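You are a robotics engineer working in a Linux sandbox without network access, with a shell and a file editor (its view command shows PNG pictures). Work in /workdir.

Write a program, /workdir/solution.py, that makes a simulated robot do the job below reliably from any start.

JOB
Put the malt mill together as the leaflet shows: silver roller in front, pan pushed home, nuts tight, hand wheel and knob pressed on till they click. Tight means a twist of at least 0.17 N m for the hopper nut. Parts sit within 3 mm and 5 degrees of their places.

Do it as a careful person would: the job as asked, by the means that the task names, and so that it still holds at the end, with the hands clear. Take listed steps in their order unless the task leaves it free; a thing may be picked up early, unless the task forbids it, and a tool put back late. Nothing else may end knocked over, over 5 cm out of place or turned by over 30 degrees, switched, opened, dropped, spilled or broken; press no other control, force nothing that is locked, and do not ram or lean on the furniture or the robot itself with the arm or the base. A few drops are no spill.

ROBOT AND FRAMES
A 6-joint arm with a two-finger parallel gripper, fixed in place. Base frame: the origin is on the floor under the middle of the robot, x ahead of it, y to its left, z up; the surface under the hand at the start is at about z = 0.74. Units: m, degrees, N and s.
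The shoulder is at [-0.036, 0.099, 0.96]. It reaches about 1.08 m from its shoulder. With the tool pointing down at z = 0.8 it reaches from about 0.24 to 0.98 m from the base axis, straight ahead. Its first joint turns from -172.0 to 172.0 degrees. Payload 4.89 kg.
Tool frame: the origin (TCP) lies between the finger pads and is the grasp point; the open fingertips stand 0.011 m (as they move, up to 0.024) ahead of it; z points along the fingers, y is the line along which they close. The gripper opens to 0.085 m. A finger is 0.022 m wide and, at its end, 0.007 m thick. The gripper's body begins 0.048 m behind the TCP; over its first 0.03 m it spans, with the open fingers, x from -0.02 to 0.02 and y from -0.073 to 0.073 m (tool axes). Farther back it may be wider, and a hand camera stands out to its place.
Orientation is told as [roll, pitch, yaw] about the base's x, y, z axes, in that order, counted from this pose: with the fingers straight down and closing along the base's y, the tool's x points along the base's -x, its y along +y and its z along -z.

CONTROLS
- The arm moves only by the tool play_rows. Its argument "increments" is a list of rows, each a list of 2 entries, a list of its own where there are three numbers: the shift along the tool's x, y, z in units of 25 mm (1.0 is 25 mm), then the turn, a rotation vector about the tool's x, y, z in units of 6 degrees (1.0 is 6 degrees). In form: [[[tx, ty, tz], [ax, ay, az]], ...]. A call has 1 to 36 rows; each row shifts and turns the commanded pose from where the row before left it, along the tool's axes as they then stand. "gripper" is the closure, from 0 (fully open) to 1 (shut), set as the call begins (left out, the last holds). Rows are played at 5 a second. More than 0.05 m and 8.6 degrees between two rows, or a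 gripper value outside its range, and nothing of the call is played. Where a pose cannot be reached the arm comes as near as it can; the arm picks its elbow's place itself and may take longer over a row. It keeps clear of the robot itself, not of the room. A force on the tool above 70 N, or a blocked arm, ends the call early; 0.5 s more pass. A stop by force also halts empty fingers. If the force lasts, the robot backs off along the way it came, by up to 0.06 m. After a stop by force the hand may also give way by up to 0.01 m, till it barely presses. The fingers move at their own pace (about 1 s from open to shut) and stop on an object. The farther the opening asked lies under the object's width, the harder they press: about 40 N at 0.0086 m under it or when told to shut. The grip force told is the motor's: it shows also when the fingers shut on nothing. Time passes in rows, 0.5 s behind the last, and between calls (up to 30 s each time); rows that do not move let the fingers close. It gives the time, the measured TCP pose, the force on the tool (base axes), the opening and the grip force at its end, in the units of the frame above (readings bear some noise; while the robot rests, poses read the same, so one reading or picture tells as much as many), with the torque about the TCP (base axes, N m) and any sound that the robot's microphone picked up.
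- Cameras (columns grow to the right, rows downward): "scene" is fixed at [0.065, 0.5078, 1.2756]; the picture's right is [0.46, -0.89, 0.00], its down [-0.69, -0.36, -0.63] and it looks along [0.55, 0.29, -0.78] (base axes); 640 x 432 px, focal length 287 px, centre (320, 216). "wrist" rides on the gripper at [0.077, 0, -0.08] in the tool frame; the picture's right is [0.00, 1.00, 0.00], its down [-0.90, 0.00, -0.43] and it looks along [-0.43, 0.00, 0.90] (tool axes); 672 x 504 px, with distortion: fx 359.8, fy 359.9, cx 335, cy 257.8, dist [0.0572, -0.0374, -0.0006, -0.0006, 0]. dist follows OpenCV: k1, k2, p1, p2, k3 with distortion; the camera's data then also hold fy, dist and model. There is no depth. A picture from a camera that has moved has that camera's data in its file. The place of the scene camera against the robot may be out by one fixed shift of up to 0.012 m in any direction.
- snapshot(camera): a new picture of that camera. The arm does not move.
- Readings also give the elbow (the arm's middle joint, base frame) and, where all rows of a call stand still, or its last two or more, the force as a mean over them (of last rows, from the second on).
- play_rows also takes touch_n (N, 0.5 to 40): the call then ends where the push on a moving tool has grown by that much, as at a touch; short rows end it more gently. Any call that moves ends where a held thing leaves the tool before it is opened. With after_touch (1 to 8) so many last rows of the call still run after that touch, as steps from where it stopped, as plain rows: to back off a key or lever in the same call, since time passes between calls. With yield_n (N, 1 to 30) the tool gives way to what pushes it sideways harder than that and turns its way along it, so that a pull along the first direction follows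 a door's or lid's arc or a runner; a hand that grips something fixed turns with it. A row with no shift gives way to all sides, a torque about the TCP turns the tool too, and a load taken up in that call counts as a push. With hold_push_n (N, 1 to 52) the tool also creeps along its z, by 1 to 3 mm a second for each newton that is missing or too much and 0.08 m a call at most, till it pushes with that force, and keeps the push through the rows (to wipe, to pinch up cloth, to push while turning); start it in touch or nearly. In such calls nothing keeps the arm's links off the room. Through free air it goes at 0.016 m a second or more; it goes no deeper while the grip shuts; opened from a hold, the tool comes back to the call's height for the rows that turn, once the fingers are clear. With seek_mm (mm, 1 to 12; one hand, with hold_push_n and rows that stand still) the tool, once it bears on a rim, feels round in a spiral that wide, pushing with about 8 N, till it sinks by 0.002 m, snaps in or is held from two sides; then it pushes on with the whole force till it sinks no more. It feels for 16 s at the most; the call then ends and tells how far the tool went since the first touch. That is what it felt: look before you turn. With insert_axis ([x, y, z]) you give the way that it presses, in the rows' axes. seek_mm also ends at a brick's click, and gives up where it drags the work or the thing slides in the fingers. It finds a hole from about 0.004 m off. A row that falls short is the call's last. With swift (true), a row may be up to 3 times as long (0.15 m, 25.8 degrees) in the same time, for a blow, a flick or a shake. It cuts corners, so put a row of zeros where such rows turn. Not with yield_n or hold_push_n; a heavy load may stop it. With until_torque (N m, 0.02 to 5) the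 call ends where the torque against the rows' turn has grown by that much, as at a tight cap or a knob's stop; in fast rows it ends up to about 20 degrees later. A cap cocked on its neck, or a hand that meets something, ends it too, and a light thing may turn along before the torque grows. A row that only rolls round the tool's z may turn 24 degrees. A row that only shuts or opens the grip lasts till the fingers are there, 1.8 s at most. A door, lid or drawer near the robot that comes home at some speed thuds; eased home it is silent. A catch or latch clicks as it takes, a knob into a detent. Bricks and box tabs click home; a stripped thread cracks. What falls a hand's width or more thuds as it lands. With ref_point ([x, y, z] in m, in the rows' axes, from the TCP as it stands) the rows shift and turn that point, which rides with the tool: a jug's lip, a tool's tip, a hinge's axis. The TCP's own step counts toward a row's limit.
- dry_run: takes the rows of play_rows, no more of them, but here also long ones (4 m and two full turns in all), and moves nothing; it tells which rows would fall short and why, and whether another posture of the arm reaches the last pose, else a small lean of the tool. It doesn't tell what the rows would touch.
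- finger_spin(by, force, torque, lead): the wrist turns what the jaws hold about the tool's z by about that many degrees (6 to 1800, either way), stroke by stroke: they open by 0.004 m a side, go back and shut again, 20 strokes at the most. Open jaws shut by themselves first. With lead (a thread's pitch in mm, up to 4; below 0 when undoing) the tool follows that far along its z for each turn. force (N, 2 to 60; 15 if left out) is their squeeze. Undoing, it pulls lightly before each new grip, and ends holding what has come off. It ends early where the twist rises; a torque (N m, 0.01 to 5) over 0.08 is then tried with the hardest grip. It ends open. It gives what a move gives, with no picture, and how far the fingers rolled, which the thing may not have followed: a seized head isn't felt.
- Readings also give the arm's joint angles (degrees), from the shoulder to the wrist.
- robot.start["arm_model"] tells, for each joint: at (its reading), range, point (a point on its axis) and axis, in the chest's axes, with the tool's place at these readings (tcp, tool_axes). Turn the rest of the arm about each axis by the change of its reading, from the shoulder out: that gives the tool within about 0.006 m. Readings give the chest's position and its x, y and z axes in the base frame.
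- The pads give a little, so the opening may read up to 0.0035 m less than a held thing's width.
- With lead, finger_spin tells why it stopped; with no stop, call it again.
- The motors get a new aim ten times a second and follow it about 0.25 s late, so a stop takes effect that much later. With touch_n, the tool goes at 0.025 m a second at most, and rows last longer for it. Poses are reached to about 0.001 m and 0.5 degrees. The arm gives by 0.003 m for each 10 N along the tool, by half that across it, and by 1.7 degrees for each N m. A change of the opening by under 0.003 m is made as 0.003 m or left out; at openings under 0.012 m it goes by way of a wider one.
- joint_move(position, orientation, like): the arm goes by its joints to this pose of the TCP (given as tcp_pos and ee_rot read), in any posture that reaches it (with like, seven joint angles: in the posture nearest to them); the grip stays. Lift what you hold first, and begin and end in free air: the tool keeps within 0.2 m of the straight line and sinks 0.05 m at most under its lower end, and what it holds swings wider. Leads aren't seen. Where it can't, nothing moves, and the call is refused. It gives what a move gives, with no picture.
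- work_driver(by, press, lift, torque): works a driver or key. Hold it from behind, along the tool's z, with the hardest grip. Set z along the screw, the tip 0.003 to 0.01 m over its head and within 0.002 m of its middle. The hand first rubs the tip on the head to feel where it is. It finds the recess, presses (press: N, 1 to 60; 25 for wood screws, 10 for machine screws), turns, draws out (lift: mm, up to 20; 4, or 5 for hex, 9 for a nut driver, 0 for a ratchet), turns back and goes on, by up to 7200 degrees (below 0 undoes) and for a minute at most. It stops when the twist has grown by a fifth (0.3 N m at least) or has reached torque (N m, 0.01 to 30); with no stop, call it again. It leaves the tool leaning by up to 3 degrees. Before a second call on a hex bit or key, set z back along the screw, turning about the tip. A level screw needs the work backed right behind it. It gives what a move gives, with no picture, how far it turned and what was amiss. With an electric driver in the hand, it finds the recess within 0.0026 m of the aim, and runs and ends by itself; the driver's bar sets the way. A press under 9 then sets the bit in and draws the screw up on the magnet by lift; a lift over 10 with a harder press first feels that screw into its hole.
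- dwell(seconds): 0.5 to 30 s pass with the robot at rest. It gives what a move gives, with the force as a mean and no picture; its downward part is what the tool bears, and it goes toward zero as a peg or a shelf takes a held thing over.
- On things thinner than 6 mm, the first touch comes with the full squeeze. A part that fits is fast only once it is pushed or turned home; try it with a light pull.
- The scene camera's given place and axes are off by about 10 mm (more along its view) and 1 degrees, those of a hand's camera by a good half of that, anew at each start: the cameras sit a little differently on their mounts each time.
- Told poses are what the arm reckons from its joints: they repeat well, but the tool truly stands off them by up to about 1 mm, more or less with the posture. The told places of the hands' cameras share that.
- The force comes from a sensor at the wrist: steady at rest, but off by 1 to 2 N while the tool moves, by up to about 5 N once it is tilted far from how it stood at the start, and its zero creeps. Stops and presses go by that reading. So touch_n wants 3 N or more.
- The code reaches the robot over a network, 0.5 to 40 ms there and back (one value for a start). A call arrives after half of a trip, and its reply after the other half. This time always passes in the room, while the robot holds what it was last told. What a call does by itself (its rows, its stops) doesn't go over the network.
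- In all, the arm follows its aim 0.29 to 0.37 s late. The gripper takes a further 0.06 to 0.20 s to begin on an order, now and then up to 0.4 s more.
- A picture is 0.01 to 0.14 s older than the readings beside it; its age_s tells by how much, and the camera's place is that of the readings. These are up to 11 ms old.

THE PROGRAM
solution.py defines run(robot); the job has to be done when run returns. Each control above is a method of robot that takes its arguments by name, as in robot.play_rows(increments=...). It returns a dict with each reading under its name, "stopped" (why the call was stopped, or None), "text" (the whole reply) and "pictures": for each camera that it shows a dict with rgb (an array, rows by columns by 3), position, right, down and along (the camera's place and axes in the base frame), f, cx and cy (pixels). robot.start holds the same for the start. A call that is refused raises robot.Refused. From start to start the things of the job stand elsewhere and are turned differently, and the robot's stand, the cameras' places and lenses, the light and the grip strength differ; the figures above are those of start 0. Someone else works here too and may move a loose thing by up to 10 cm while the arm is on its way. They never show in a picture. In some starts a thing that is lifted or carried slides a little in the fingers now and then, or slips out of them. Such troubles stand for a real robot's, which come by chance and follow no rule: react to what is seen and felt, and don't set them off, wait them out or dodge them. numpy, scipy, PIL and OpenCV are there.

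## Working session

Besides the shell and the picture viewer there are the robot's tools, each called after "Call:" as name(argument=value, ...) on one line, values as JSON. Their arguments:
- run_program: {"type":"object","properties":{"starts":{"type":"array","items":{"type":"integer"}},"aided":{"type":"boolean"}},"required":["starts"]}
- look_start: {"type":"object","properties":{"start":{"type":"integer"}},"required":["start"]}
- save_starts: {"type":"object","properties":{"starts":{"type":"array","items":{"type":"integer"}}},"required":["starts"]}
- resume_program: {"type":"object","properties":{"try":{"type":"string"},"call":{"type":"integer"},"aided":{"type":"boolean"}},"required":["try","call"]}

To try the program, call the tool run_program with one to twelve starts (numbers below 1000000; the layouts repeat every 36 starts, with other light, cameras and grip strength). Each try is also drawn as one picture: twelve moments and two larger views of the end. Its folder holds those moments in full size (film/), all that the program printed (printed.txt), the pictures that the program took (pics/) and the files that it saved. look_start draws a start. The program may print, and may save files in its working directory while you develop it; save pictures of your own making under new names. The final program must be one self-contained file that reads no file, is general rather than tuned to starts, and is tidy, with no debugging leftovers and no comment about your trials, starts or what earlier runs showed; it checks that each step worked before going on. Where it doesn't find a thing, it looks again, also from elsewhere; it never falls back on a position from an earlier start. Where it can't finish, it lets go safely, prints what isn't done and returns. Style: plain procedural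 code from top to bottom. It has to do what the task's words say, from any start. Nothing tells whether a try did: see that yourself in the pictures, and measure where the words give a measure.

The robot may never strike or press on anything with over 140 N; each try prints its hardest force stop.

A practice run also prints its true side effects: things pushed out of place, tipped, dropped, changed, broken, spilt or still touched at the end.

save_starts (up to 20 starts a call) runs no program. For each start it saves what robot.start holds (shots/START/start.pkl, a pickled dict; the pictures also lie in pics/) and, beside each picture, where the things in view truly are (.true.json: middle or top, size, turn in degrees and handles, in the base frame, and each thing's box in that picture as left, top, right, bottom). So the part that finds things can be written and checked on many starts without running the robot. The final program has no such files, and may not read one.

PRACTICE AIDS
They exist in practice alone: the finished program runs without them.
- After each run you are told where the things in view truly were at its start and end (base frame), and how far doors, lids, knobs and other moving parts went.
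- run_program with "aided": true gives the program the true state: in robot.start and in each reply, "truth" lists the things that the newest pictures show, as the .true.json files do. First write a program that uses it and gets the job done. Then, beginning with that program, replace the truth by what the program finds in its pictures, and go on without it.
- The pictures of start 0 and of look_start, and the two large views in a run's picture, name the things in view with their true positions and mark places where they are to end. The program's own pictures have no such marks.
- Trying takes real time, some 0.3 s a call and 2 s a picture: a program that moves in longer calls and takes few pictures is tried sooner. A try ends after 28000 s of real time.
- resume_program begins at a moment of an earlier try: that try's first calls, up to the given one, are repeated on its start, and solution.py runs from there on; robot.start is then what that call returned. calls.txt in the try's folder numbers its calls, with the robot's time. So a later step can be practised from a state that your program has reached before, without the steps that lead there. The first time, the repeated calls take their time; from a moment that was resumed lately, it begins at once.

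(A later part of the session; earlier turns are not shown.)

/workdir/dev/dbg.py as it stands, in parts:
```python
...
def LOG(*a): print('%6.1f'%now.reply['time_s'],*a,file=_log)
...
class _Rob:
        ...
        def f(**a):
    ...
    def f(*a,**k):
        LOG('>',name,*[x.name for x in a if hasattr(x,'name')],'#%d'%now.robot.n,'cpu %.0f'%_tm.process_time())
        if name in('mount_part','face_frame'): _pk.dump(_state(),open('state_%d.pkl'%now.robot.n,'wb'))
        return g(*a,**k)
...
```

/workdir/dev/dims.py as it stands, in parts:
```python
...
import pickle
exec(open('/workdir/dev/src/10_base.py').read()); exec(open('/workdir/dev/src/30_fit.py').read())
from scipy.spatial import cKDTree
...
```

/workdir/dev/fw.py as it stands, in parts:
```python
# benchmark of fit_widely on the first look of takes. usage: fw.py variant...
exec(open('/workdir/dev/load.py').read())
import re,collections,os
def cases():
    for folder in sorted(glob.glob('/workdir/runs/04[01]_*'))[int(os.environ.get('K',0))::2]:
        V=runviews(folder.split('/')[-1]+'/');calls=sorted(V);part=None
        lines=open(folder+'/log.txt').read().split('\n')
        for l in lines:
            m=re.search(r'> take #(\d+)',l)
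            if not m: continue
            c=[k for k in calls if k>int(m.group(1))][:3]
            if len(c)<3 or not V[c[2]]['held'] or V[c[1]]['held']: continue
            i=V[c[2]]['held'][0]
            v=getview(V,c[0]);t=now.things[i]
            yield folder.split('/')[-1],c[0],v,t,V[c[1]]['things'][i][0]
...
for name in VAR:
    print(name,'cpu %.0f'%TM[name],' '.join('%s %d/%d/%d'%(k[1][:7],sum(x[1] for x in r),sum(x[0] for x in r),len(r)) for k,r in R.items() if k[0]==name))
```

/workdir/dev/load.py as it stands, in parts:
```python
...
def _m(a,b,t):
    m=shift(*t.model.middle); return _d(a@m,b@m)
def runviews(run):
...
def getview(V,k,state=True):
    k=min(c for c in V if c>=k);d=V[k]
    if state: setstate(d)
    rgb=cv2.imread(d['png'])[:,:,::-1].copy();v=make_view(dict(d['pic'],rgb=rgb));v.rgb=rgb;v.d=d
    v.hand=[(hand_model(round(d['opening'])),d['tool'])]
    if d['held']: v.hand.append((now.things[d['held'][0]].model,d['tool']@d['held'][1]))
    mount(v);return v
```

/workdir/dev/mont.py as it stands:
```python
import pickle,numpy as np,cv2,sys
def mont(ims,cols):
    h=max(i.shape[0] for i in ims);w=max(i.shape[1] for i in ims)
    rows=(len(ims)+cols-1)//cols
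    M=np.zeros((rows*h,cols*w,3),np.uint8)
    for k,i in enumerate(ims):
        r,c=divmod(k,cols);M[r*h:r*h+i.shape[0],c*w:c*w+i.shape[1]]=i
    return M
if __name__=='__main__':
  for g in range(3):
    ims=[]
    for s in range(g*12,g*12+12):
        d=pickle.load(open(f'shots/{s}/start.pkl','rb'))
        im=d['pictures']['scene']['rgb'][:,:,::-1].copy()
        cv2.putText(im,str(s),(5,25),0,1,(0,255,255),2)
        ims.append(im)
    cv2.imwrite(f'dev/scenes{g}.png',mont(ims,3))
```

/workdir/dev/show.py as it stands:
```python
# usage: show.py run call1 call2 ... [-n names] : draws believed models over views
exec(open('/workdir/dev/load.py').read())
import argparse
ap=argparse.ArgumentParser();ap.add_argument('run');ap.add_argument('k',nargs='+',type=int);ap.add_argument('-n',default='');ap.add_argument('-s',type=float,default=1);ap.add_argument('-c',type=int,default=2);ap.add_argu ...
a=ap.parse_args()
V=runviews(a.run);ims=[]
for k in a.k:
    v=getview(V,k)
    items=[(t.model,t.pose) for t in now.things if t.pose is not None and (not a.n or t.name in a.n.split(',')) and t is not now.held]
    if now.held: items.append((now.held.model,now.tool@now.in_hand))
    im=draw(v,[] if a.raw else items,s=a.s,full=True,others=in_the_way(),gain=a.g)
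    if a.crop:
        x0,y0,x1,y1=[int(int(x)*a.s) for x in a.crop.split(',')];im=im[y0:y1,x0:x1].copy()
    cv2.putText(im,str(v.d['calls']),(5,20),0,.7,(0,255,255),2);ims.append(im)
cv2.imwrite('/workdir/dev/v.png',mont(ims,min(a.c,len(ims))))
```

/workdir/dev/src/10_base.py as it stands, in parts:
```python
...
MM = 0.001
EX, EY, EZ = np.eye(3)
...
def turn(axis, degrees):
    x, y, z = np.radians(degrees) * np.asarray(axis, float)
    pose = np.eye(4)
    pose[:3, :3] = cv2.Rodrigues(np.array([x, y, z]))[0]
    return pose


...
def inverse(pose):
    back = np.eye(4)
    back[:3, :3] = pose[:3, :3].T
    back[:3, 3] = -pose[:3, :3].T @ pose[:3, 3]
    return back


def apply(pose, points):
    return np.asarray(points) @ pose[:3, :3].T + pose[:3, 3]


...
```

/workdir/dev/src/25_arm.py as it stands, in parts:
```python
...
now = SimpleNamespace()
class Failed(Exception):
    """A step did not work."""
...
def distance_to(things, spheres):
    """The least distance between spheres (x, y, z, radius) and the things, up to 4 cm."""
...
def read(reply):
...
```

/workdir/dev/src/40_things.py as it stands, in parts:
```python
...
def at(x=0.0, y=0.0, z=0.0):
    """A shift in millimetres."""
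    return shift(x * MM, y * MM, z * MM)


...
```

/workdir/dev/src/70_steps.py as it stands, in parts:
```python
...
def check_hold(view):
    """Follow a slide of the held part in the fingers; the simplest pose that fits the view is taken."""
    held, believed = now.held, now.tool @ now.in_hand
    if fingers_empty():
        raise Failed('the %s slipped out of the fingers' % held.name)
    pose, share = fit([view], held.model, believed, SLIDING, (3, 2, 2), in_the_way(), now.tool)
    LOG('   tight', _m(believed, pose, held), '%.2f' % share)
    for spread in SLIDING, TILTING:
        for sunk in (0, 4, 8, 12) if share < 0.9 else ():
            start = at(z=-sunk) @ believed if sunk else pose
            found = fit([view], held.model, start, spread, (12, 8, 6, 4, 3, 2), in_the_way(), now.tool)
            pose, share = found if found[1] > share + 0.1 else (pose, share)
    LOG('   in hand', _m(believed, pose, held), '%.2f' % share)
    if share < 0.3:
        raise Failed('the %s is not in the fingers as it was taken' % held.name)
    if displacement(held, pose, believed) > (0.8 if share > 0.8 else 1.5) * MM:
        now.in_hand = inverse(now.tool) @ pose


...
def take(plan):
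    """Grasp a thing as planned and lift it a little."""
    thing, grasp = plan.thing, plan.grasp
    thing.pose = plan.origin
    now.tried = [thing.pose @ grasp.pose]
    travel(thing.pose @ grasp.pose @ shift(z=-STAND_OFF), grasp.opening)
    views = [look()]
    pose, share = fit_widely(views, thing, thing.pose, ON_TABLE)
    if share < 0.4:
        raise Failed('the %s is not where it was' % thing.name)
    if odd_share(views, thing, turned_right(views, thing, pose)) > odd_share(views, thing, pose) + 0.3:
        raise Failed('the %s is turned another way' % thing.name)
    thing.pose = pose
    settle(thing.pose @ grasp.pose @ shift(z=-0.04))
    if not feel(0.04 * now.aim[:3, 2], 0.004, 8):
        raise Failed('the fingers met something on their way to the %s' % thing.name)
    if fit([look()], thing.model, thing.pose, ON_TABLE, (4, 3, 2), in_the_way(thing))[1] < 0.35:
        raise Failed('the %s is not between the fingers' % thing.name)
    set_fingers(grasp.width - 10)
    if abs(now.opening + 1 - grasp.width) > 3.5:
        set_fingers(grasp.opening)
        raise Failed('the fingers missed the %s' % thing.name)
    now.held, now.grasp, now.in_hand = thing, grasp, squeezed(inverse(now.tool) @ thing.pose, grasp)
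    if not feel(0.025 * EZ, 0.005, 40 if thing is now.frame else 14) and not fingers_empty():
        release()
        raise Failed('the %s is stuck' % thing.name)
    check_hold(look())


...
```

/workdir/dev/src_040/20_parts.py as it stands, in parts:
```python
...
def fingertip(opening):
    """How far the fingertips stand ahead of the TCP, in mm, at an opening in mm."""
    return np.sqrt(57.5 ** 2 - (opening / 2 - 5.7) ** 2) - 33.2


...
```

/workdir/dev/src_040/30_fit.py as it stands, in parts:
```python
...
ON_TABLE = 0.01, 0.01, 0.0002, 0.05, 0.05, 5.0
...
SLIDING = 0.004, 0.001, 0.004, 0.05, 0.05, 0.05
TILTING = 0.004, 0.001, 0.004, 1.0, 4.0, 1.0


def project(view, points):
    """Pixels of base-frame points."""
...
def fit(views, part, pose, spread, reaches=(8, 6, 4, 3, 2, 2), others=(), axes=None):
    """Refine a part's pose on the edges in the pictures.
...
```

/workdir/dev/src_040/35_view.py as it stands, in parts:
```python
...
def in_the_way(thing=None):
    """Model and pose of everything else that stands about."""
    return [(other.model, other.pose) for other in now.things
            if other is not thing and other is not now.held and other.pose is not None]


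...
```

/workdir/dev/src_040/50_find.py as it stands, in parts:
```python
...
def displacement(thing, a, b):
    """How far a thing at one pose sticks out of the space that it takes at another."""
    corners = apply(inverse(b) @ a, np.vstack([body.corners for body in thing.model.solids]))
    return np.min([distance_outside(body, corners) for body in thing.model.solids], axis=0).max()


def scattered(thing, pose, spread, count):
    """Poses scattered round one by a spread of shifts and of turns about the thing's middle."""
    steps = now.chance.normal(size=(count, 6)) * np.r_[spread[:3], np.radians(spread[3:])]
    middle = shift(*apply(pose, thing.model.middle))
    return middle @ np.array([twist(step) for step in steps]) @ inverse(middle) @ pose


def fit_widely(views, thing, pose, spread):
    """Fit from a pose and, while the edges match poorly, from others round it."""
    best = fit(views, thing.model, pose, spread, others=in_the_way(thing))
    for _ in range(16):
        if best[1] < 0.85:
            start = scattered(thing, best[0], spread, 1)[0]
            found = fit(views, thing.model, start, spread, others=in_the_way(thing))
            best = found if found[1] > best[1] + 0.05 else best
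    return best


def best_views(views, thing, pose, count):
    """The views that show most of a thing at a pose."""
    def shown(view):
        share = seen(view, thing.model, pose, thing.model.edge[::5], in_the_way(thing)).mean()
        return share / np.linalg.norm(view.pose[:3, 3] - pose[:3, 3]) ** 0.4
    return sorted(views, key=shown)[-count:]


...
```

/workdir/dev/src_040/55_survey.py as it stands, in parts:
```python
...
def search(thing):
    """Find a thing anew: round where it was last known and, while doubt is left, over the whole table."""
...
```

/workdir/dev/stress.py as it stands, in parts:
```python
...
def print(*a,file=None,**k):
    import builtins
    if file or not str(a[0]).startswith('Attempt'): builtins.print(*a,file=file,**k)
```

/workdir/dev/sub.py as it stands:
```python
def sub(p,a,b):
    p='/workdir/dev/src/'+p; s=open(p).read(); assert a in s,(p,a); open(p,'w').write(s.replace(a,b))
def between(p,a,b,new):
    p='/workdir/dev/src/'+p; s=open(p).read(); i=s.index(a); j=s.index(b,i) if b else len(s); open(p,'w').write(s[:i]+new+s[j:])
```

```bash
cd /workdir && cat > dev/fh.py <<'E'
# benchmark of check_hold. usage: fh.py variant...
exec(open('/workdir/dev/load.py').read())
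import re,collections,os
def cases():
    for folder in sorted(glob.glob('/workdir/runs/041_*'))[int(os.environ.get('K',0))::2]:
        V=runviews(folder.split('/')[-1]+'/')
        for c in sorted(V):
            if V[c]['held'] and V[c]['opening']>V[c]['held'][3]-6: yield folder.split('/')[-1],c,getview(V,c)
def h0(view,held,believed):
    pose, share = fit([view], held.model, believed, SLIDING, (3, 2, 2), in_the_way(), now.tool)
    for spread in SLIDING, TILTING:
        for sunk in (0, 4, 8, 12) if share < 0.9 else ():
            start = at(z=-sunk) @ believed if sunk else pose
            found = fit([view], held.model, start, spread, (12, 8, 6, 4, 3, 2), in_the_way(), now.tool)
            pose, share = found if found[1] > share + 0.1 else (pose, share)
    return pose,share
WIDE=(32,22,15,10,7,5,3,2)
def h1(view,held,believed):
    pose, share = fit([view], held.model, believed, SLIDING, (3, 2, 2), in_the_way(), now.tool)
    for spread in SLIDING, TILTING:
        for sunk,reaches in product((0, 6),(WIDE[3:],WIDE)) if share < 0.9 else ():
            found = fit([view], held.model, at(z=-sunk) @ believed, spread, reaches, in_the_way(), now.tool)
            pose, share = found if found[1] > share + 0.1 else (pose, share)
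    return pose,share
def h2(view,held,believed):
    pose, share = fit([view], held.model, believed, SLIDING, (3, 2, 2), in_the_way(), now.tool)
    pads=now.tool@at(z=15)
    for spread,turns in (SLIDING,(0,)), (TILTING,(0,-10,10)):
        for sunk,angle,reaches in product((0, 6),turns,(WIDE[3:],WIDE)):
          if share<0.9:
            start=at(z=-sunk)@pads@turn(EY,angle)@inverse(pads)@believed
            found = fit([view], held.model, start, spread, reaches, in_the_way(), now.tool)
            pose, share = found if found[1] > share + 0.1 else (pose, share)
    return pose,share
def h3(view,held,believed):
    pose, share = fit([view], held.model, believed, SLIDING, (3, 2, 2), in_the_way(), now.tool)
    pads=now.tool@at(z=15)
    for spread,turns in (SLIDING,(0,)), (TILTING,(0,-10,10)):
        starts=[at(z=-sunk)@pads@turn(EY,angle)@inverse(pads)@believed for sunk in (0,5,10) for angle in turns]
        if share<0.9:
            found = max((fit([view], held.model, start, spread, WIDE[1:], in_the_way(), now.tool) for start in starts),key=lambda f:f[1])
            pose, share = found if found[1] > share + 0.1 else (pose, share)
    return pose,share
VAR=sys.argv[1:];R=collections.defaultdict(list);TM=collections.Counter();rng=np.random.default_rng(1)
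for run,c,v in cases():
    t=now.held;truth,share=fit([v],t.model,now.tool@now.in_hand,SLIDING,(3,2,2),in_the_way(),now.tool)
    if share<0.62:
        out=[]
        for name in VAR:
            p,s=globals()[name](v,t,now.tool@now.in_hand);out.append('%s %.2f %s'%(name,s,_m(now.tool@now.in_hand,p,t)))
        if any(not o.split(' ',2)[2]==out[0].split(' ',2)[2] for o in out): print('low',run,c,t.name,'%.2f'%share,' '.join(out).replace(', ',' '))
        continue
    kind=('same','slid','turned')[int(rng.integers(3))]
    pads=now.tool@at(z=15)
    start={'same':truth,'slid':at(z=rng.uniform(2,9))@truth,'turned':at(z=rng.uniform(0,5))@pads@turn(EY,rng.uniform(-14,14))@inverse(pads)@truth}[kind]
    for name in VAR:
        t0=time.process_time();p,s=globals()[name](v,t,start);TM[name]+=time.process_time()-t0
        e=max(displacement(t,p,truth),displacement(t,truth,p))
        R[name,kind].append((e>1.5*MM,t.name,e,s))
for name in VAR:
    print(name,'cpu %.0f'%TM[name])
    for k,r in R.items():
        if k[0]==name: print('  ',k[1],'%d/%d'%(sum(x[0] for x in r),len(r)),' '.join('%s:%.0f:%.2f'%(x[1][:6],x[2]/MM,x[3]) for x in r if x[0])[:260])
E
(K=0 OMP_NUM_THREADS=1 python3 dev/fh.py h0 h1 h2 h3 > /tmp/fw0.txt 2>&1 & K=1 OMP_NUM_THREADS=1 python3 dev/fh.py h0 h1 h2 h3 > /tmp/fw1.txt 2>&1; wait); cat /tmp/fw0.txt /tmp/fw1.txt
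```

```text
low 041_start302402 61 pan 0.40 h0 0.51 [0.1 0.1 1.6 -0.0 -0.0 0.0] h1 0.60 [0.1 -0.4 2.1 0.0 0.0 0.0] h2 0.60 [0.1 -0.4 2.1 0.0 0.0 0.0] h3 0.60 [0.1 -0.4 2.1 0.0 -0.0 0.0]
low 041_start302402 528 lid 0.25 h0 0.75 [-0.9 0.4 -5.7 0.2 -1.5 2.3] h1 0.72 [-0.8 0.4 -5.7 0.2 -1.4 2.2] h2 0.72 [-0.8 0.4 -5.7 0.2 -1.4 2.2] h3 0.75 [-0.9 0.4 -5.7 0.2 -1.5 2.3]
low 041_start302402 577 knob 0.38 h0 0.79 [1.4 0.0 2.1 -0.0 0.0 -0.0] h1 0.81 [1.4 0.0 2.1 0.0 0.0 -0.0] h2 0.81 [1.4 0.0 2.1 0.0 0.0 -0.0] h3 0.79 [1.4 0.0 2.1 0.0 0.0 -0.0]
low 041_start626359 484 guard 0.30 h0 0.94 [-0.6 0.0 -11.9 2.0 -0.3 -0.1] h1 0.53 [-4.1 -1.7 -5.2 0.0 0.0 -0.0] h2 0.53 [-4.1 -1.7 -5.2 0.0 0.0 -0.0] h3 0.93 [-0.6 0.2 -11.8 1.7 -0.4 -0.3]
low 041_start873893 57 pan 0.61 h0 0.83 [0.4 0.5 0.9 0.0 -0.0 0.0] h1 0.82 [0.4 0.5 0.9 0.0 -0.0 0.0] h2 0.82 [0.4 0.5 0.9 0.0 -0.0 0.0] h3 0.83 [0.4 0.5 0.9 0.0 0.0 0.0]
low 041_start873893 494 lid 0.52 h0 0.52 [-0.3 0.1 0.1 0.0 0.0 -0.0] h1 0.92 [-0.2 0.0 -0.2 0.1 -0.3 -6.3] h2 0.92 [-0.2 0.0 -0.2 0.1 -0.3 -6.3] h3 0.92 [-0.2 0.0 -0.1 0.1 -0.3 -6.2]
h0 cpu 30
   slid 2/55 pan:4:0.83 frame:3:0.85
   same 1/46 pan:2:0.83
   turned 26/54 keeper:18:0.56 hopper:12:0.21 nut:2:0.68 frame:7:0.41 pan:15:0.68 black :4:0.85 guard:6:0.49 guard:4:0.66 knob:5:0.81 frame:26:0.14 pan:5:0.85 hopper:6:0.42 pan:23:0.72 pan:3:0.72 silver:13:0.50 hopper:13:0.23 nut:3:0.61 nut:2:0.65 nut:2:0.69 pan:2:0.84 black 
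h1 cpu 35
   slid 1/55 frame:3:0.85
   same 1/46 pan:2:0.84
   turned 13/54 hopper:2:0.61 frame:3:0.86 pan:15:0.68 knob:4:0.88 frame:4:0.44 pan:5:0.86 pan:23:0.62 pan:3:0.77 hopper:2:0.72 nut:2:0.69 pan:3:0.80 silver:4:0.70 keeper:2:0.93
h2 cpu 58
   slid 1/55 frame:3:0.85
   same 1/46 pan:2:0.84
   turned 9/54 frame:3:0.86 pan:15:0.68 knob:4:0.88 frame:3:0.85 pan:5:0.86 pan:2:0.85 pan:3:0.77 pan:3:0.80 keeper:2:0.93
h3 cpu 53
   slid 2/55 frame:3:0.86 knob:2:0.88
   same 1/46 pan:2:0.83
   turned 10/54 frame:3:0.86 pan:15:0.68 black :4:0.85 frame:3:0.85 pan:5:0.82 pan:23:0.62 pan:2:0.81 lid:3:0.44 pan:2:0.82 keeper:2:0.93
low 041_start35312 515 hand wheel 0.57 h0 0.78 [0.8 -0.1 1.0 0.0 -2.5 -0.2] h1 0.79 [0.8 -0.1 1.0 0.1 -2.5 -0.2] h2 0.79 [0.8 -0.1 1.0 0.1 -2.5 -0.2] h3 0.80 [0.8 -0.1 1.0 0.1 -2.4 -0.2]
low 041_start550365 472 lid 0.49 h0 0.94 [0.0 0.1 -1.9 -0.1 0.4 -2.6] h1 0.88 [0.1 0.1 -1.9 -0.1 0.4 -2.5] h2 0.88 [0.1 0.1 -1.9 -0.1 0.4 -2.5] h3 0.67 [-1.1 0.1 -1.3 -0.3 -0.8 -2.9]
low 041_start735876 58 pan 0.58 h0 0.71 [-0.1 -0.2 0.8 0.9 -0.1 0.1] h1 0.70 [-0.1 -0.2 0.9 0.9 -0.2 0.1] h2 0.70 [-0.1 -0.2 0.9 0.9 -0.2 0.1] h3 0.71 [-0.1 -0.2 0.9 0.9 -0.1 0.1]
low 041_start815554 83 black roller 0.49 h0 0.49 [-0.1 -0.4 0.1 -0.0 -0.0 0.0] h1 0.49 [-0.1 -0.4 0.1 -0.0 -0.0 0.0] h2 0.87 [-9.9 -0.4 0.7 -0.1 -0.5 0.0] h3 0.49 [-0.1 -0.4 0.1 -0.0 -0.0 0.0]
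low 041_start815554 106 black roller 0.43 h0 0.59 [0.1 -0.3 1.9 0.0 4.9 0.4] h1 0.56 [-0.0 -0.3 2.4 0.0 4.6 0.4] h2 0.56 [-0.0 -0.3 2.4 0.0 4.6 0.4] h3 0.60 [-0.8 -0.3 2.3 0.0 4.9 0.4]
low 041_start815554 192 silver roller 0.57 h0 0.83 [-8.0 0.3 -0.4 -0.0 -0.0 0.0] h1 0.89 [-8.7 0.3 0.1 0.0 0.0 0.0] h2 0.89 [-8.7 0.3 0.1 0.0 0.0 0.0] h3 0.89 [-8.7 0.3 0.1 0.0 0.0 0.0]
low 041_start815554 567 lid 0.57 h0 0.87 [-0.2 0.4 0.2 -0.2 0.0 -4.1] h1 0.87 [-0.2 0.4 0.2 -0.2 0.0 -4.1] h2 0.87 [-0.2 0.4 0.2 -0.2 0.0 -4.1] h3 0.87 [-0.1 0.4 0.2 -0.1 -0.1 -4.1]
low 041_start939104 505 hand wheel 0.24 h0 0.34 [11.7 -0.1 -1.2 -0.0 0.0 -0.0] h1 0.92 [-0.6 0.2 -3.5 -0.1 -3.6 -1.3] h2 0.92 [-0.6 0.2 -3.5 -0.1 -3.6 -1.3] h3 0.92 [-0.6 0.2 -3.5 -0.1 -3.6 -1.3]
low 041_start939104 520 hand wheel 0.19 h0 0.19 [-1.8 -0.1 0.1 0.0 -0.0 -0.0] h1 0.39 [-9.5 0.3 1.8 0.1 -11.2 -1.2] h2 0.39 [-9.5 0.3 1.8 0.1 -11.2 -1.2] h3 0.38 [-9.4 0.3 1.8 0.1 -11.3 -1.2]
h0 cpu 32
   slid 1/53 frame:3:0.85
   same 0/44 
   turned 20/53 keeper:8:0.65 hopper:4:0.68 nut:3:0.60 guard:5:0.59 knob:2:0.91 frame:6:0.37 pan:5:0.86 guard:7:0.56 hand w:10:0.43 black :4:0.60 silver:4:0.65 nut:2:0.69 knob:2:0.69 silver:4:0.68 knob:4:0.64 hopper:2:0.68 silver:4:0.75 hopper:14:0.25 guard:2:0.85 knob:2:0.81
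h1 cpu 37
   slid 2/53 silver:2:0.81 frame:3:0.86
   same 0/44 
   turned 7/53 frame:2:0.86 pan:5:0.87 silver:4:0.64 silver:2:0.84 knob:5:0.59 hopper:9:0.36 knob:2:0.81
h2 cpu 61
   slid 2/53 silver:2:0.81 frame:3:0.86
   same 0/44 
   turned 3/53 frame:2:0.86 pan:5:0.87 knob:2:0.81
h3 cpu 56
   slid 2/53 silver:2:0.80 frame:2:0.84
   same 0/44 
   turned 3/53 hopper:42:0.71 frame:2:0.86 knob:2:0.82
```

```bash
cd /workdir && python3 - <<'E'
s=open('dev/fh.py').read()
s=s.replace("VAR=sys.argv",'''def h4(view,held,believed):
    pose, share = fit([view], held.model, believed, SLIDING, (3, 2, 2), in_the_way(), now.tool)
    pads=now.tool@at(z=15)
    for spread,turns,gain in (SLIDING,(0,),0.08), (TILTING,(0,-10,10),0.06):
        starts=[at(z=-sunk)@pads@turn(EY,angle)@inverse(pads)@believed for sunk in (0,6,12) for angle in turns]
        if share<0.9:
            found = max((fit([view], held.model, start, spread, r, in_the_way(), now.tool) for start in starts for r in (WIDE,WIDE[3:])),key=lambda f:f[1])
            pose, share = found if found[1] > share + gain else (pose, share)
    return pose,share
def h5(view,held,believed):
    pose, share = fit([view], held.model, believed, SLIDING, (3, 2, 2), in_the_way(), now.tool)
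    pads=now.tool@at(z=15)
    for spread,turns in (SLIDING,(0,)), (TILTING,(0,-10,10)):
        starts=[at(z=-sunk)@pads@turn(EY,angle)@inverse(pads)@believed for sunk in (0,6,12) for angle in turns]
        if share<0.85:
            found = max((fit([view], held.model, start, spread, r, in_the_way(), now.tool) for start in starts for r in (WIDE,WIDE[3:])),key=lambda f:f[1]-displacement(held,f[0],believed)*5)
            pose, share = found if found[1] > share + 0.1 else (pose, share)
    return pose,share
VAR=sys.argv''')
s=s.replace("/041_*","/04[01]_*").replace("if any(not o.split(' ',2)[2]==out[0].split(' ',2)[2] for o in out)","if np.ptp([float(o.split()[1]) for o in out])>0.06")
open('dev/fh.py','w').write(s)
E
(K=0 OMP_NUM_THREADS=1 python3 dev/fh.py h2 h4 h5 > /tmp/fw0.txt 2>&1 & K=1 OMP_NUM_THREADS=1 python3 dev/fh.py h2 h4 h5 > /tmp/fw1.txt 2>&1; wait); cat /tmp/fw0.txt /tmp/fw1.txt
```

```text
Still running in the background as job /tmp/bash_jobs.1000/3e5983f6d5f1 (pid 23002).
```

```bash
cat /tmp/fw0.txt /tmp/fw1.txt | cut -c1-230
```

```text
low 040_start121 58 pan 0.49 h2 0.70 [0.2 0.9 0.2 0.0 -0.0 -0.0] h4 0.80 [0.2 1.1 0.7 0.5 -0.1 -0.2] h5 0.70 [0.2 0.9 0.2 0.0 -0.0 -0.0]
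low 040_start123 40 pan 0.61 h2 0.72 [-0.3 5.7 -4.3 -0.0 -0.0 -0.0] h4 0.79 [0.1 2.4 2.1 3.2 -0.6 -0.5] h5 0.72 [-0.3 5.7 -4.3 -0.0 -0.0 -0.0]
low 041_start626359 484 guard 0.30 h2 0.53 [-4.1 -1.7 -5.2 0.0 0.0 -0.0] h4 0.94 [-0.6 -0.0 -11.9 2.1 -0.3 -0.1] h5 0.94 [-0.6 -0.0 -11.9 2.1 -0.3 -0.1]
h2 cpu 157
   slid 5/103 pan:5:0.67 frame:2:0.82 pan:2:0.77 knob:4:0.79 pan:2:0.85
   same 5/94 frame:2:0.92 pan:2:0.74 frame:3:0.86 pan:2:0.83 frame:3:0.85
   turned 13/113 knob:2:0.88 pan:2:0.72 keeper:2:0.96 frame:2:0.75 knob:2:0.95 pan:4:0.73 pan:2:0.86 black :2:0.83 knob:3:0.89 knob:2:0.83 frame:2:0.80 pan:2:0.78 black :3:0.85
h4 cpu 265
   slid 6/103 frame:2:0.81 pan:5:0.67 frame:2:0.82 pan:7:0.89 knob:4:0.79 pan:2:0.85
   same 8/94 pan:2:0.87 frame:2:0.92 frame:3:0.86 pan:2:0.82 frame:3:0.85 pan:2:0.90 pan:2:0.83 frame:3:0.85
   turned 10/113 pan:2:0.72 keeper:2:0.96 frame:2:0.76 keeper:2:0.96 pan:4:0.73 pan:2:0.86 knob:3:0.89 knob:2:0.83 frame:2:0.81 pan:2:0.78
h5 cpu 204
   slid 4/103 pan:5:0.67 frame:2:0.82 knob:4:0.79 pan:2:0.85
   same 4/94 frame:2:0.92 frame:3:0.86 pan:2:0.83 frame:3:0.85
   turned 11/113 knob:2:0.88 pan:2:0.72 keeper:2:0.96 frame:2:0.76 keeper:2:0.96 pan:4:0.73 pan:2:0.86 knob:3:0.89 knob:2:0.83 frame:2:0.81 pan:2:0.78
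low 041_start735876 56 pan 0.59 h2 0.59 [-0.0 0.9 -0.4 0.0 0.0 -0.0] h4 0.68 [0.1 0.5 1.1 1.1 0.2 -0.1] h5 0.59 [-0.0 0.9 -0.4 0.0 0.0 -0.0]
low 041_start735876 524 lid 0.59 h2 0.59 [-0.0 -0.4 -0.1 -0.0 -0.0 -0.0] h4 0.69 [-0.2 -0.4 -0.1 0.0 -0.2 -0.3] h5 0.59 [-0.0 -0.4 -0.1 -0.0 -0.0 -0.0]
low 041_start815554 85 black roller 0.56 h2 0.56 [0.0 -0.2 0.8 -0.0 -0.0 0.0] h4 0.66 [-5.2 -0.1 3.5 -0.1 -1.1 -0.0] h5 0.56 [0.0 -0.2 0.8 -0.0 -0.0 0.0]
low 041_start815554 96 black roller 0.50 h2 0.50 [-0.1 -0.1 0.2 0.0 0.0 -0.0] h4 0.60 [-0.2 0.0 2.1 -0.0 3.0 -0.2] h5 0.50 [-0.1 -0.1 0.2 0.0 0.0 -0.0]
low 041_start876100 511 knob 0.58 h2 0.87 [-1.6 0.0 0.6 -0.0 0.0 0.0] h4 0.95 [-0.9 -0.2 1.3 -1.0 -3.1 -0.0] h5 0.87 [-1.6 0.0 0.6 -0.0 0.0 0.0]
h2 cpu 149
   slid 1/97 pan:6:0.86
   same 3/92 lid:4:0.86 pan:2:0.84 pan:8:0.80
   turned 17/111 frame:2:0.75 pan:3:0.78 pan:24:0.74 pan:5:0.68 keeper:2:0.88 lid:2:0.74 knob:2:0.93 knob:2:0.81 knob:2:0.92 knob:2:0.95 silver:4:0.57 lid:2:0.71 knob:2:0.74 frame:2:0.82 knob:2:0.85 silver:4:0.83 frame:3:0.81
h4 cpu 246
   slid 5/97 frame:3:0.81 frame:2:0.89 pan:5:0.86 frame:2:0.86 pan:6:0.86
   same 5/92 lid:4:0.86 pan:2:0.86 pan:8:0.80 frame:3:0.79 pan:2:0.76
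   turned 11/111 frame:2:0.75 pan:2:0.82 pan:24:0.74 knob:2:0.92 knob:2:0.92 silver:4:0.57 frame:2:0.82 pan:4:0.85 knob:2:0.85 pan:2:0.90 frame:3:0.81
h5 cpu 200
   slid 2/97 pan:5:0.86 pan:6:0.86
   same 3/92 lid:4:0.86 pan:2:0.86 pan:8:0.80
   turned 12/111 frame:2:0.75 pan:2:0.82 pan:24:0.74 keeper:2:0.88 knob:2:0.92 knob:2:0.92 silver:4:0.57 lid:2:0.71 frame:2:0.82 knob:2:0.85 pan:2:0.90 frame:3:0.81
```

```bash
cd /workdir && python3 - <<'E'
exec(open('dev/sub.py').read())
sub('30_fit.py','''TILTING = 0.004, 0.001, 0.004, 1.0, 4.0, 1.0
''','''TILTING = 0.004, 0.001, 0.004, 1.0, 4.0, 1.0
# How many pixels the rounds of a fit search for each edge.
NEARBY, FAR_AND_WIDE = (12, 8, 6, 4, 3, 2), (32, 22, 15, 10, 7, 5, 3, 2)
''')
between('50_find.py','def fit_widely','def best_views','''def fit_widely(views, thing, pose, spread):
    """Fit from a pose and, while the edges match poorly, from others round it and round the best so far."""
    best = fit(views, thing.model, pose, spread, others=in_the_way(thing))
    for count in range(16):
        if best[1] < 0.85:
            start = scattered(thing, best[0] if count % 2 else pose, 0.6 * np.array(spread), 1)[0] if count else pose
            found = fit(views, thing.model, start, spread, FAR_AND_WIDE, in_the_way(thing))
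            best = found if found[1] > best[1] + 0.05 else best
    return best


''')
between('70_steps.py','    for spread in SLIDING, TILTING','    LOG(\'   in hand','''    pads = now.tool @ at(z=fingertip(now.opening) - 8)
    for enough, spread, angles, reaches in ((0.9, SLIDING, [0], NEARBY), (0.9, TILTING, [0], NEARBY),
                                            (0.7, TILTING, [0, -10, 10], FAR_AND_WIDE)):
        starts = [at(z=-sunk) @ pads @ turn(EY, angle) @ inverse(pads) @ believed
                  for sunk in (0, 4, 8, 12) for angle in angles]
        for start in [pose] + starts if share < enough else ():
            found = fit([view], held.model, start, spread, reaches, in_the_way(), now.tool)
            pose, share = found if found[1] > share + 0.1 else (pose, share)
''')
sub('70_steps.py','''    if share < 0.3:
        raise Failed('the %s is not in the fingers as''','''    if share < 0.4:
        raise Failed('the %s is not in the fingers as''')
s=open('dev/fh.py').read()
s=s.replace("VAR=sys.argv",'''def hn(view,held,believed):
    keep=now.in_hand;now.in_hand=inverse(now.tool)@believed;log=[]
    globals()['LOG']=lambda *a: log.append(a)
    try: check_hold(view)
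    except Failed: pass
    p=now.tool@now.in_hand;now.in_hand=keep
    return p,float(log[-1][-1])
VAR=sys.argv''').replace("/04[01]_*","/041_*")
open('dev/fh.py','w').write(s)
E
(K=0 OMP_NUM_THREADS=1 python3 dev/fh.py h0 hn > /tmp/fw0.txt 2>&1 & K=1 OMP_NUM_THREADS=1 python3 dev/fh.py h0 hn > /tmp/fw1.txt 2>&1; wait); cat /tmp/fw0.txt /tmp/fw1.txt | cut -c1-230
```

```text
low 041_start302402 61 pan 0.40 h0 0.51 [0.1 0.1 1.6 -0.0 -0.0 0.0] hn 0.64 [0.1 -0.2 2.0 0.0 0.0 0.0]
low 041_start873893 494 lid 0.52 h0 0.52 [-0.3 0.1 0.1 0.0 0.0 -0.0] hn 0.92 [-0.2 0.0 -0.2 0.1 -0.3 -6.3]
h0 cpu 41
   slid 2/55 pan:4:0.83 frame:3:0.85
   same 1/46 pan:2:0.83
   turned 26/54 keeper:18:0.56 hopper:12:0.21 nut:2:0.68 frame:7:0.41 pan:15:0.68 black :4:0.85 guard:6:0.49 guard:4:0.66 knob:5:0.81 frame:26:0.14 pan:5:0.85 hopper:6:0.42 pan:23:0.72 pan:3:0.72 silver:13:0.50 hopper:13:0.23 nut:
hn cpu 68
   slid 3/55 pan:4:0.83 pan:3:0.82 frame:3:0.85
   same 1/46 pan:2:0.83
   turned 11/54 frame:3:0.85 pan:15:0.68 black :4:0.85 knob:5:0.81 frame:3:0.85 pan:5:0.85 pan:23:0.72 pan:3:0.72 pan:2:0.84 black :3:0.72 keeper:2:0.93
low 041_start815554 83 black roller 0.49 h0 0.49 [-0.1 -0.4 0.1 -0.0 -0.0 0.0] hn 0.87 [-9.9 -0.4 0.7 -0.1 -0.5 0.0]
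low 041_start815554 85 black roller 0.56 h0 0.56 [0.0 -0.2 0.8 -0.0 -0.0 0.0] hn 0.71 [-5.3 -0.1 3.3 -0.1 -1.0 -0.0]
low 041_start939104 505 hand wheel 0.24 h0 0.34 [11.7 -0.1 -1.2 -0.0 0.0 -0.0] hn 0.92 [-0.6 0.2 -3.5 -0.1 -3.6 -1.3]
low 041_start939104 520 hand wheel 0.19 h0 0.19 [-1.8 -0.1 0.1 0.0 -0.0 -0.0] hn 0.30 [0.0 0.0 0.0 0.0 0.0 -0.0]
h0 cpu 41
   slid 1/53 frame:3:0.85
   same 0/44 
   turned 20/53 keeper:8:0.65 hopper:4:0.68 nut:3:0.60 guard:5:0.59 knob:2:0.91 frame:6:0.37 pan:5:0.86 guard:7:0.56 hand w:10:0.43 black :4:0.60 silver:4:0.65 nut:2:0.69 knob:2:0.69 silver:4:0.68 knob:4:0.64 hopper:2:0.68 silver:
hn cpu 64
   slid 2/53 frame:3:0.85 pan:3:0.80
   same 0/44 
   turned 10/53 hopper:4:0.68 nut:2:0.70 knob:2:0.91 frame:2:0.86 pan:5:0.86 silver:2:0.83 knob:4:0.64 silver:4:0.75 guard:2:0.85 knob:2:0.81
```

```bash
cd /workdir && cat > dev/f2.py <<'E'
exec(open('/workdir/dev/load.py').read())
import re,collections,os
S=collections.defaultdict(list)
for folder in sorted(glob.glob('/workdir/runs/03[589]_*')+glob.glob('/workdir/runs/04[01]_*'))[int(os.environ.get('K',0))::2]:
    V=runviews(folder.split('/')[-1]+'/');calls=sorted(V)
    lines=open(folder+'/log.txt').read().split('\n');name=None
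    for j,l in enumerate(lines):
        m=re.search(r'> take #(\d+)',l)
        if not m: continue
        nxt=[x for x in lines[j+1:j+60] if 'TROUBLE' in x or 'tight' in x]
        if not nxt or 'not where' in nxt[0] or 'met' in nxt[0] or 'another' in nxt[0] or 'no clear' in nxt[0]: continue
        c=[k for k in calls if k>int(m.group(1))][:2]
        v=getview(V,c[1])
        t=min((t for t in now.things if t.pose is not None and (t.on_mill is None or t is now.frame)),key=lambda t:distance_to([t],np.r_[apply(now.tool,(0,0,0.012)),0][None]))
        p0,s0=fit([v],t.model,t.pose,ON_TABLE,(4,3,2),in_the_way(t))
        p1,s1=fit([v],t.model,t.pose,ON_TABLE,NEARBY,in_the_way(t))
        d=displacement(t,p1,t.pose)/MM
        bad='TROUBLE' in nxt[0] and 'between' in nxt[0]
        if bad or s1<0.55 or d>2.0 or s1<s0-0.08: print(folder.split('/')[-1],c[1],t.name,'BAD' if bad else '','%.2f %.2f %.1f'%(s0,s1,d))
        else: S[t.name].append((s1,d))
for k,v in S.items(): print(k,len(v),np.percentile(np.array(v),[5,50,95],axis=0).T.round(2).tolist())
E
(K=0 OMP_NUM_THREADS=1 python3 dev/f2.py > /tmp/fw0.txt 2>&1 & K=1 OMP_NUM_THREADS=1 python3 dev/f2.py > /tmp/fw1.txt 2>&1; wait); cat /tmp/fw0.txt /tmp/fw1.txt | cut -c1-230
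```

```text
035_start48 139 silver roller  0.35 0.82 2.6
035_start48 224 hopper BAD 0.10 0.13 3.3
035_start61 80 pan  0.61 0.67 3.6
035_start61 103 black roller  0.41 0.86 2.7
035_start61 142 keeper BAD 0.09 0.11 1.3
035_start63 417 guard BAD 0.24 0.36 2.0
035_start65 55 pan  0.78 0.78 3.6
035_start69 475 guard  0.42 0.34 1.0
038_start73 57 pan  0.80 0.65 2.7
038_start79 53 pan  0.55 0.54 0.7
038_start79 476 knob  0.79 0.57 1.3
038_start81 76 black roller  0.44 0.84 2.6
038_start81 95 silver roller  0.88 0.80 0.6
039_start78 89 silver roller BAD 0.28 0.45 2.2
039_start78 202 nut BAD 0.10 0.13 1.1
039_start84 187 silver roller BAD 0.30 0.31 3.0
039_start90 176 nut BAD 0.12 0.15 1.0
039_start90 526 knob  0.93 0.42 1.4
040_start121 55 pan  0.50 0.65 4.0
040_start125 527 knob  0.78 0.61 0.9
040_start125 617 knob  0.89 0.61 1.2
040_start96 63 pan  0.83 0.69 2.3
040_start96 492 knob  0.80 0.60 0.9
041_start302402 55 pan  0.59 0.80 2.6
041_start626359 549 knob  0.72 0.60 1.5
041_start770250 471 hand wheel BAD 0.26 0.92 3.6
041_start770250 494 hand wheel BAD 0.29 0.89 3.6
041_start873893 54 pan  0.75 0.81 3.1
041_start873893 294 nut BAD 0.17 0.19 1.7
041_start916451 421 guard BAD 0.14 0.16 3.0
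041_start916451 477 knob  0.79 0.63 1.2
frame 26 [[0.76, 0.82, 0.92], [0.27, 0.44, 0.55]]
pan 28 [[0.58, 0.72, 0.87], [0.45, 0.75, 1.69]]
black roller 28 [[0.75, 0.85, 0.92], [0.24, 0.37, 0.64]]
keeper 65 [[0.94, 0.99, 1.0], [0.2, 0.31, 0.53]]
hopper 36 [[0.72, 0.89, 0.91], [0.25, 0.4, 0.64]]
nut 67 [[0.69, 0.8, 0.86], [0.11, 0.28, 0.63]]
guard 33 [[0.74, 0.82, 0.89], [0.15, 0.35, 0.54]]
lid 32 [[0.67, 0.9, 0.95], [0.24, 0.53, 1.02]]
knob 26 [[0.65, 0.79, 0.83], [0.21, 0.34, 0.86]]
hand wheel 41 [[0.71, 0.9, 0.95], [0.22, 0.45, 0.73]]
silver roller 27 [[0.74, 0.84, 0.9], [0.15, 0.29, 0.59]]
035_start62 52 pan  0.71 0.73 2.5
035_start62 467 knob  0.86 0.59 1.0
035_start64 53 pan  0.62 0.64 2.5
035_start64 120 keeper BAD 0.10 0.10 0.7
035_start68 55 pan  0.73 0.60 2.8
035_start68 123 keeper BAD 0.05 0.10 1.9
038_start74 55 pan  0.83 0.80 2.6
038_start78 98 silver roller BAD 0.31 0.31 2.5
038_start78 504 lid BAD 0.14 0.18 4.2
038_start78 544 knob  0.91 0.47 1.4
038_start82 59 frame  0.45 0.37 2.6
039_start85 56 pan  0.74 0.76 3.5
039_start85 118 keeper BAD 0.16 0.20 1.0
039_start87 37 pan  0.60 0.71 2.8
039_start92 117 keeper BAD 0.12 0.22 6.3
039_start92 508 knob  0.86 0.60 1.4
040_start122 489 knob  0.83 0.56 1.2
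040_start124 52 pan  0.69 0.77 2.7
040_start124 73 black roller  0.43 0.45 0.8
040_start95 471 knob  0.67 0.56 1.3
040_start99 39 pan  0.63 0.73 2.3
040_start99 123 keeper BAD 0.09 0.12 3.6
041_start35312 155 hopper  0.80 0.70 0.6
041_start550365 54 pan  0.70 0.61 2.7
041_start550365 98 silver roller  0.90 0.81 0.2
041_start550365 484 knob  0.78 0.61 0.2
041_start735876 568 knob  0.65 0.46 0.5
041_start815554 80 black roller  0.53 0.49 1.0
frame 27 [[0.76, 0.83, 0.91], [0.24, 0.44, 0.8]]
pan 19 [[0.57, 0.68, 0.81], [0.37, 0.75, 1.3]]
black roller 27 [[0.69, 0.85, 0.91], [0.16, 0.39, 0.82]]
silver roller 28 [[0.67, 0.85, 0.92], [0.2, 0.35, 0.98]]
keeper 57 [[0.96, 0.98, 1.0], [0.18, 0.34, 0.56]]
hopper 41 [[0.75, 0.87, 0.93], [0.23, 0.44, 0.67]]
nut 53 [[0.72, 0.8, 0.86], [0.12, 0.22, 0.46]]
guard 28 [[0.73, 0.82, 0.9], [0.15, 0.36, 0.61]]
lid 29 [[0.72, 0.87, 0.97], [0.28, 0.51, 0.98]]
knob 23 [[0.64, 0.82, 0.92], [0.18, 0.38, 0.74]]
hand wheel 38 [[0.81, 0.91, 0.96], [0.12, 0.35, 0.86]]
```

```bash
cd /workdir && grep -n "fit pan\|> take\|tight\|in hand" runs/040_start121/log.txt | head -24 | cut -c1-110; python3 dev/show.py 040_start121 50 55 58 60 -n pan -c 2 -s 1.15
```

```text
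27:  60.8    fit pan [0.1, -0.1, 0.0, 0.0, 0.0, -0.0] 0.89
65:  60.8 > take #31 cpu 26
74:  89.5    tight [0.0, -0.0, -0.6, 0.1, -0.1, 0.0] 0.68
75:  89.5    in hand [0.6, -0.2, -1.2, 0.2, -0.9, 0.1] 0.82
84: 106.9 > take #47 cpu 28
86: 113.1    fit pan [-0.4, 0.5, -0.1, -0.0, -0.0, -0.2] 0.75
87: 113.1    fit pan [-0.1, -1.8, -0.1, -0.0, -0.0, -1.8] 0.73
93: 124.4    tight [0.1, 0.1, -0.3, 0.0, -0.0, -0.0] 0.49
94: 124.4    in hand [0.1, 0.9, 0.3, 0.0, -0.0, -0.0] 0.68
98: 135.7    tight [0.1, 0.4, 0.2, 0.0, -0.0, 0.0] 0.81
99: 135.7    in hand [0.1, 0.4, 0.2, 0.0, -0.0, 0.0] 0.81
113: 162.0 > take #72 cpu 32
122: 178.3    tight [0.2, 0.0, 0.1, 0.0, -0.0, 0.0] 0.87
123: 178.3    in hand [0.2, 0.0, 0.1, 0.0, -0.0, 0.0] 0.87
127: 189.2    tight [-0.1, -0.1, -0.0, 0.0, -0.0, 0.0] 0.86
128: 189.2    in hand [-0.1, -0.1, -0.0, 0.0, -0.0, 0.0] 0.86
138: 207.4 > take #94 cpu 37
147: 224.7    tight [0.1, -0.0, 0.1, -0.0, -0.0, -0.0] 0.70
148: 224.7    in hand [0.1, -0.0, 0.1, -0.0, -0.0, -0.0] 0.70
152: 236.4    tight [0.1, -0.6, 0.8, 0.0, 0.0, -0.0] 0.86
153: 236.4    in hand [0.1, -0.6, 0.8, 0.0, 0.0, -0.0] 0.86
163: 252.3 > take #115 cpu 39
172: 269.8    tight [0.1, -0.2, 0.6, -0.0, 0.0, -0.0] 0.99
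173: 269.8    in hand [0.1, -0.2, 0.6, -0.0, 0.0, -0.0] 0.99
```

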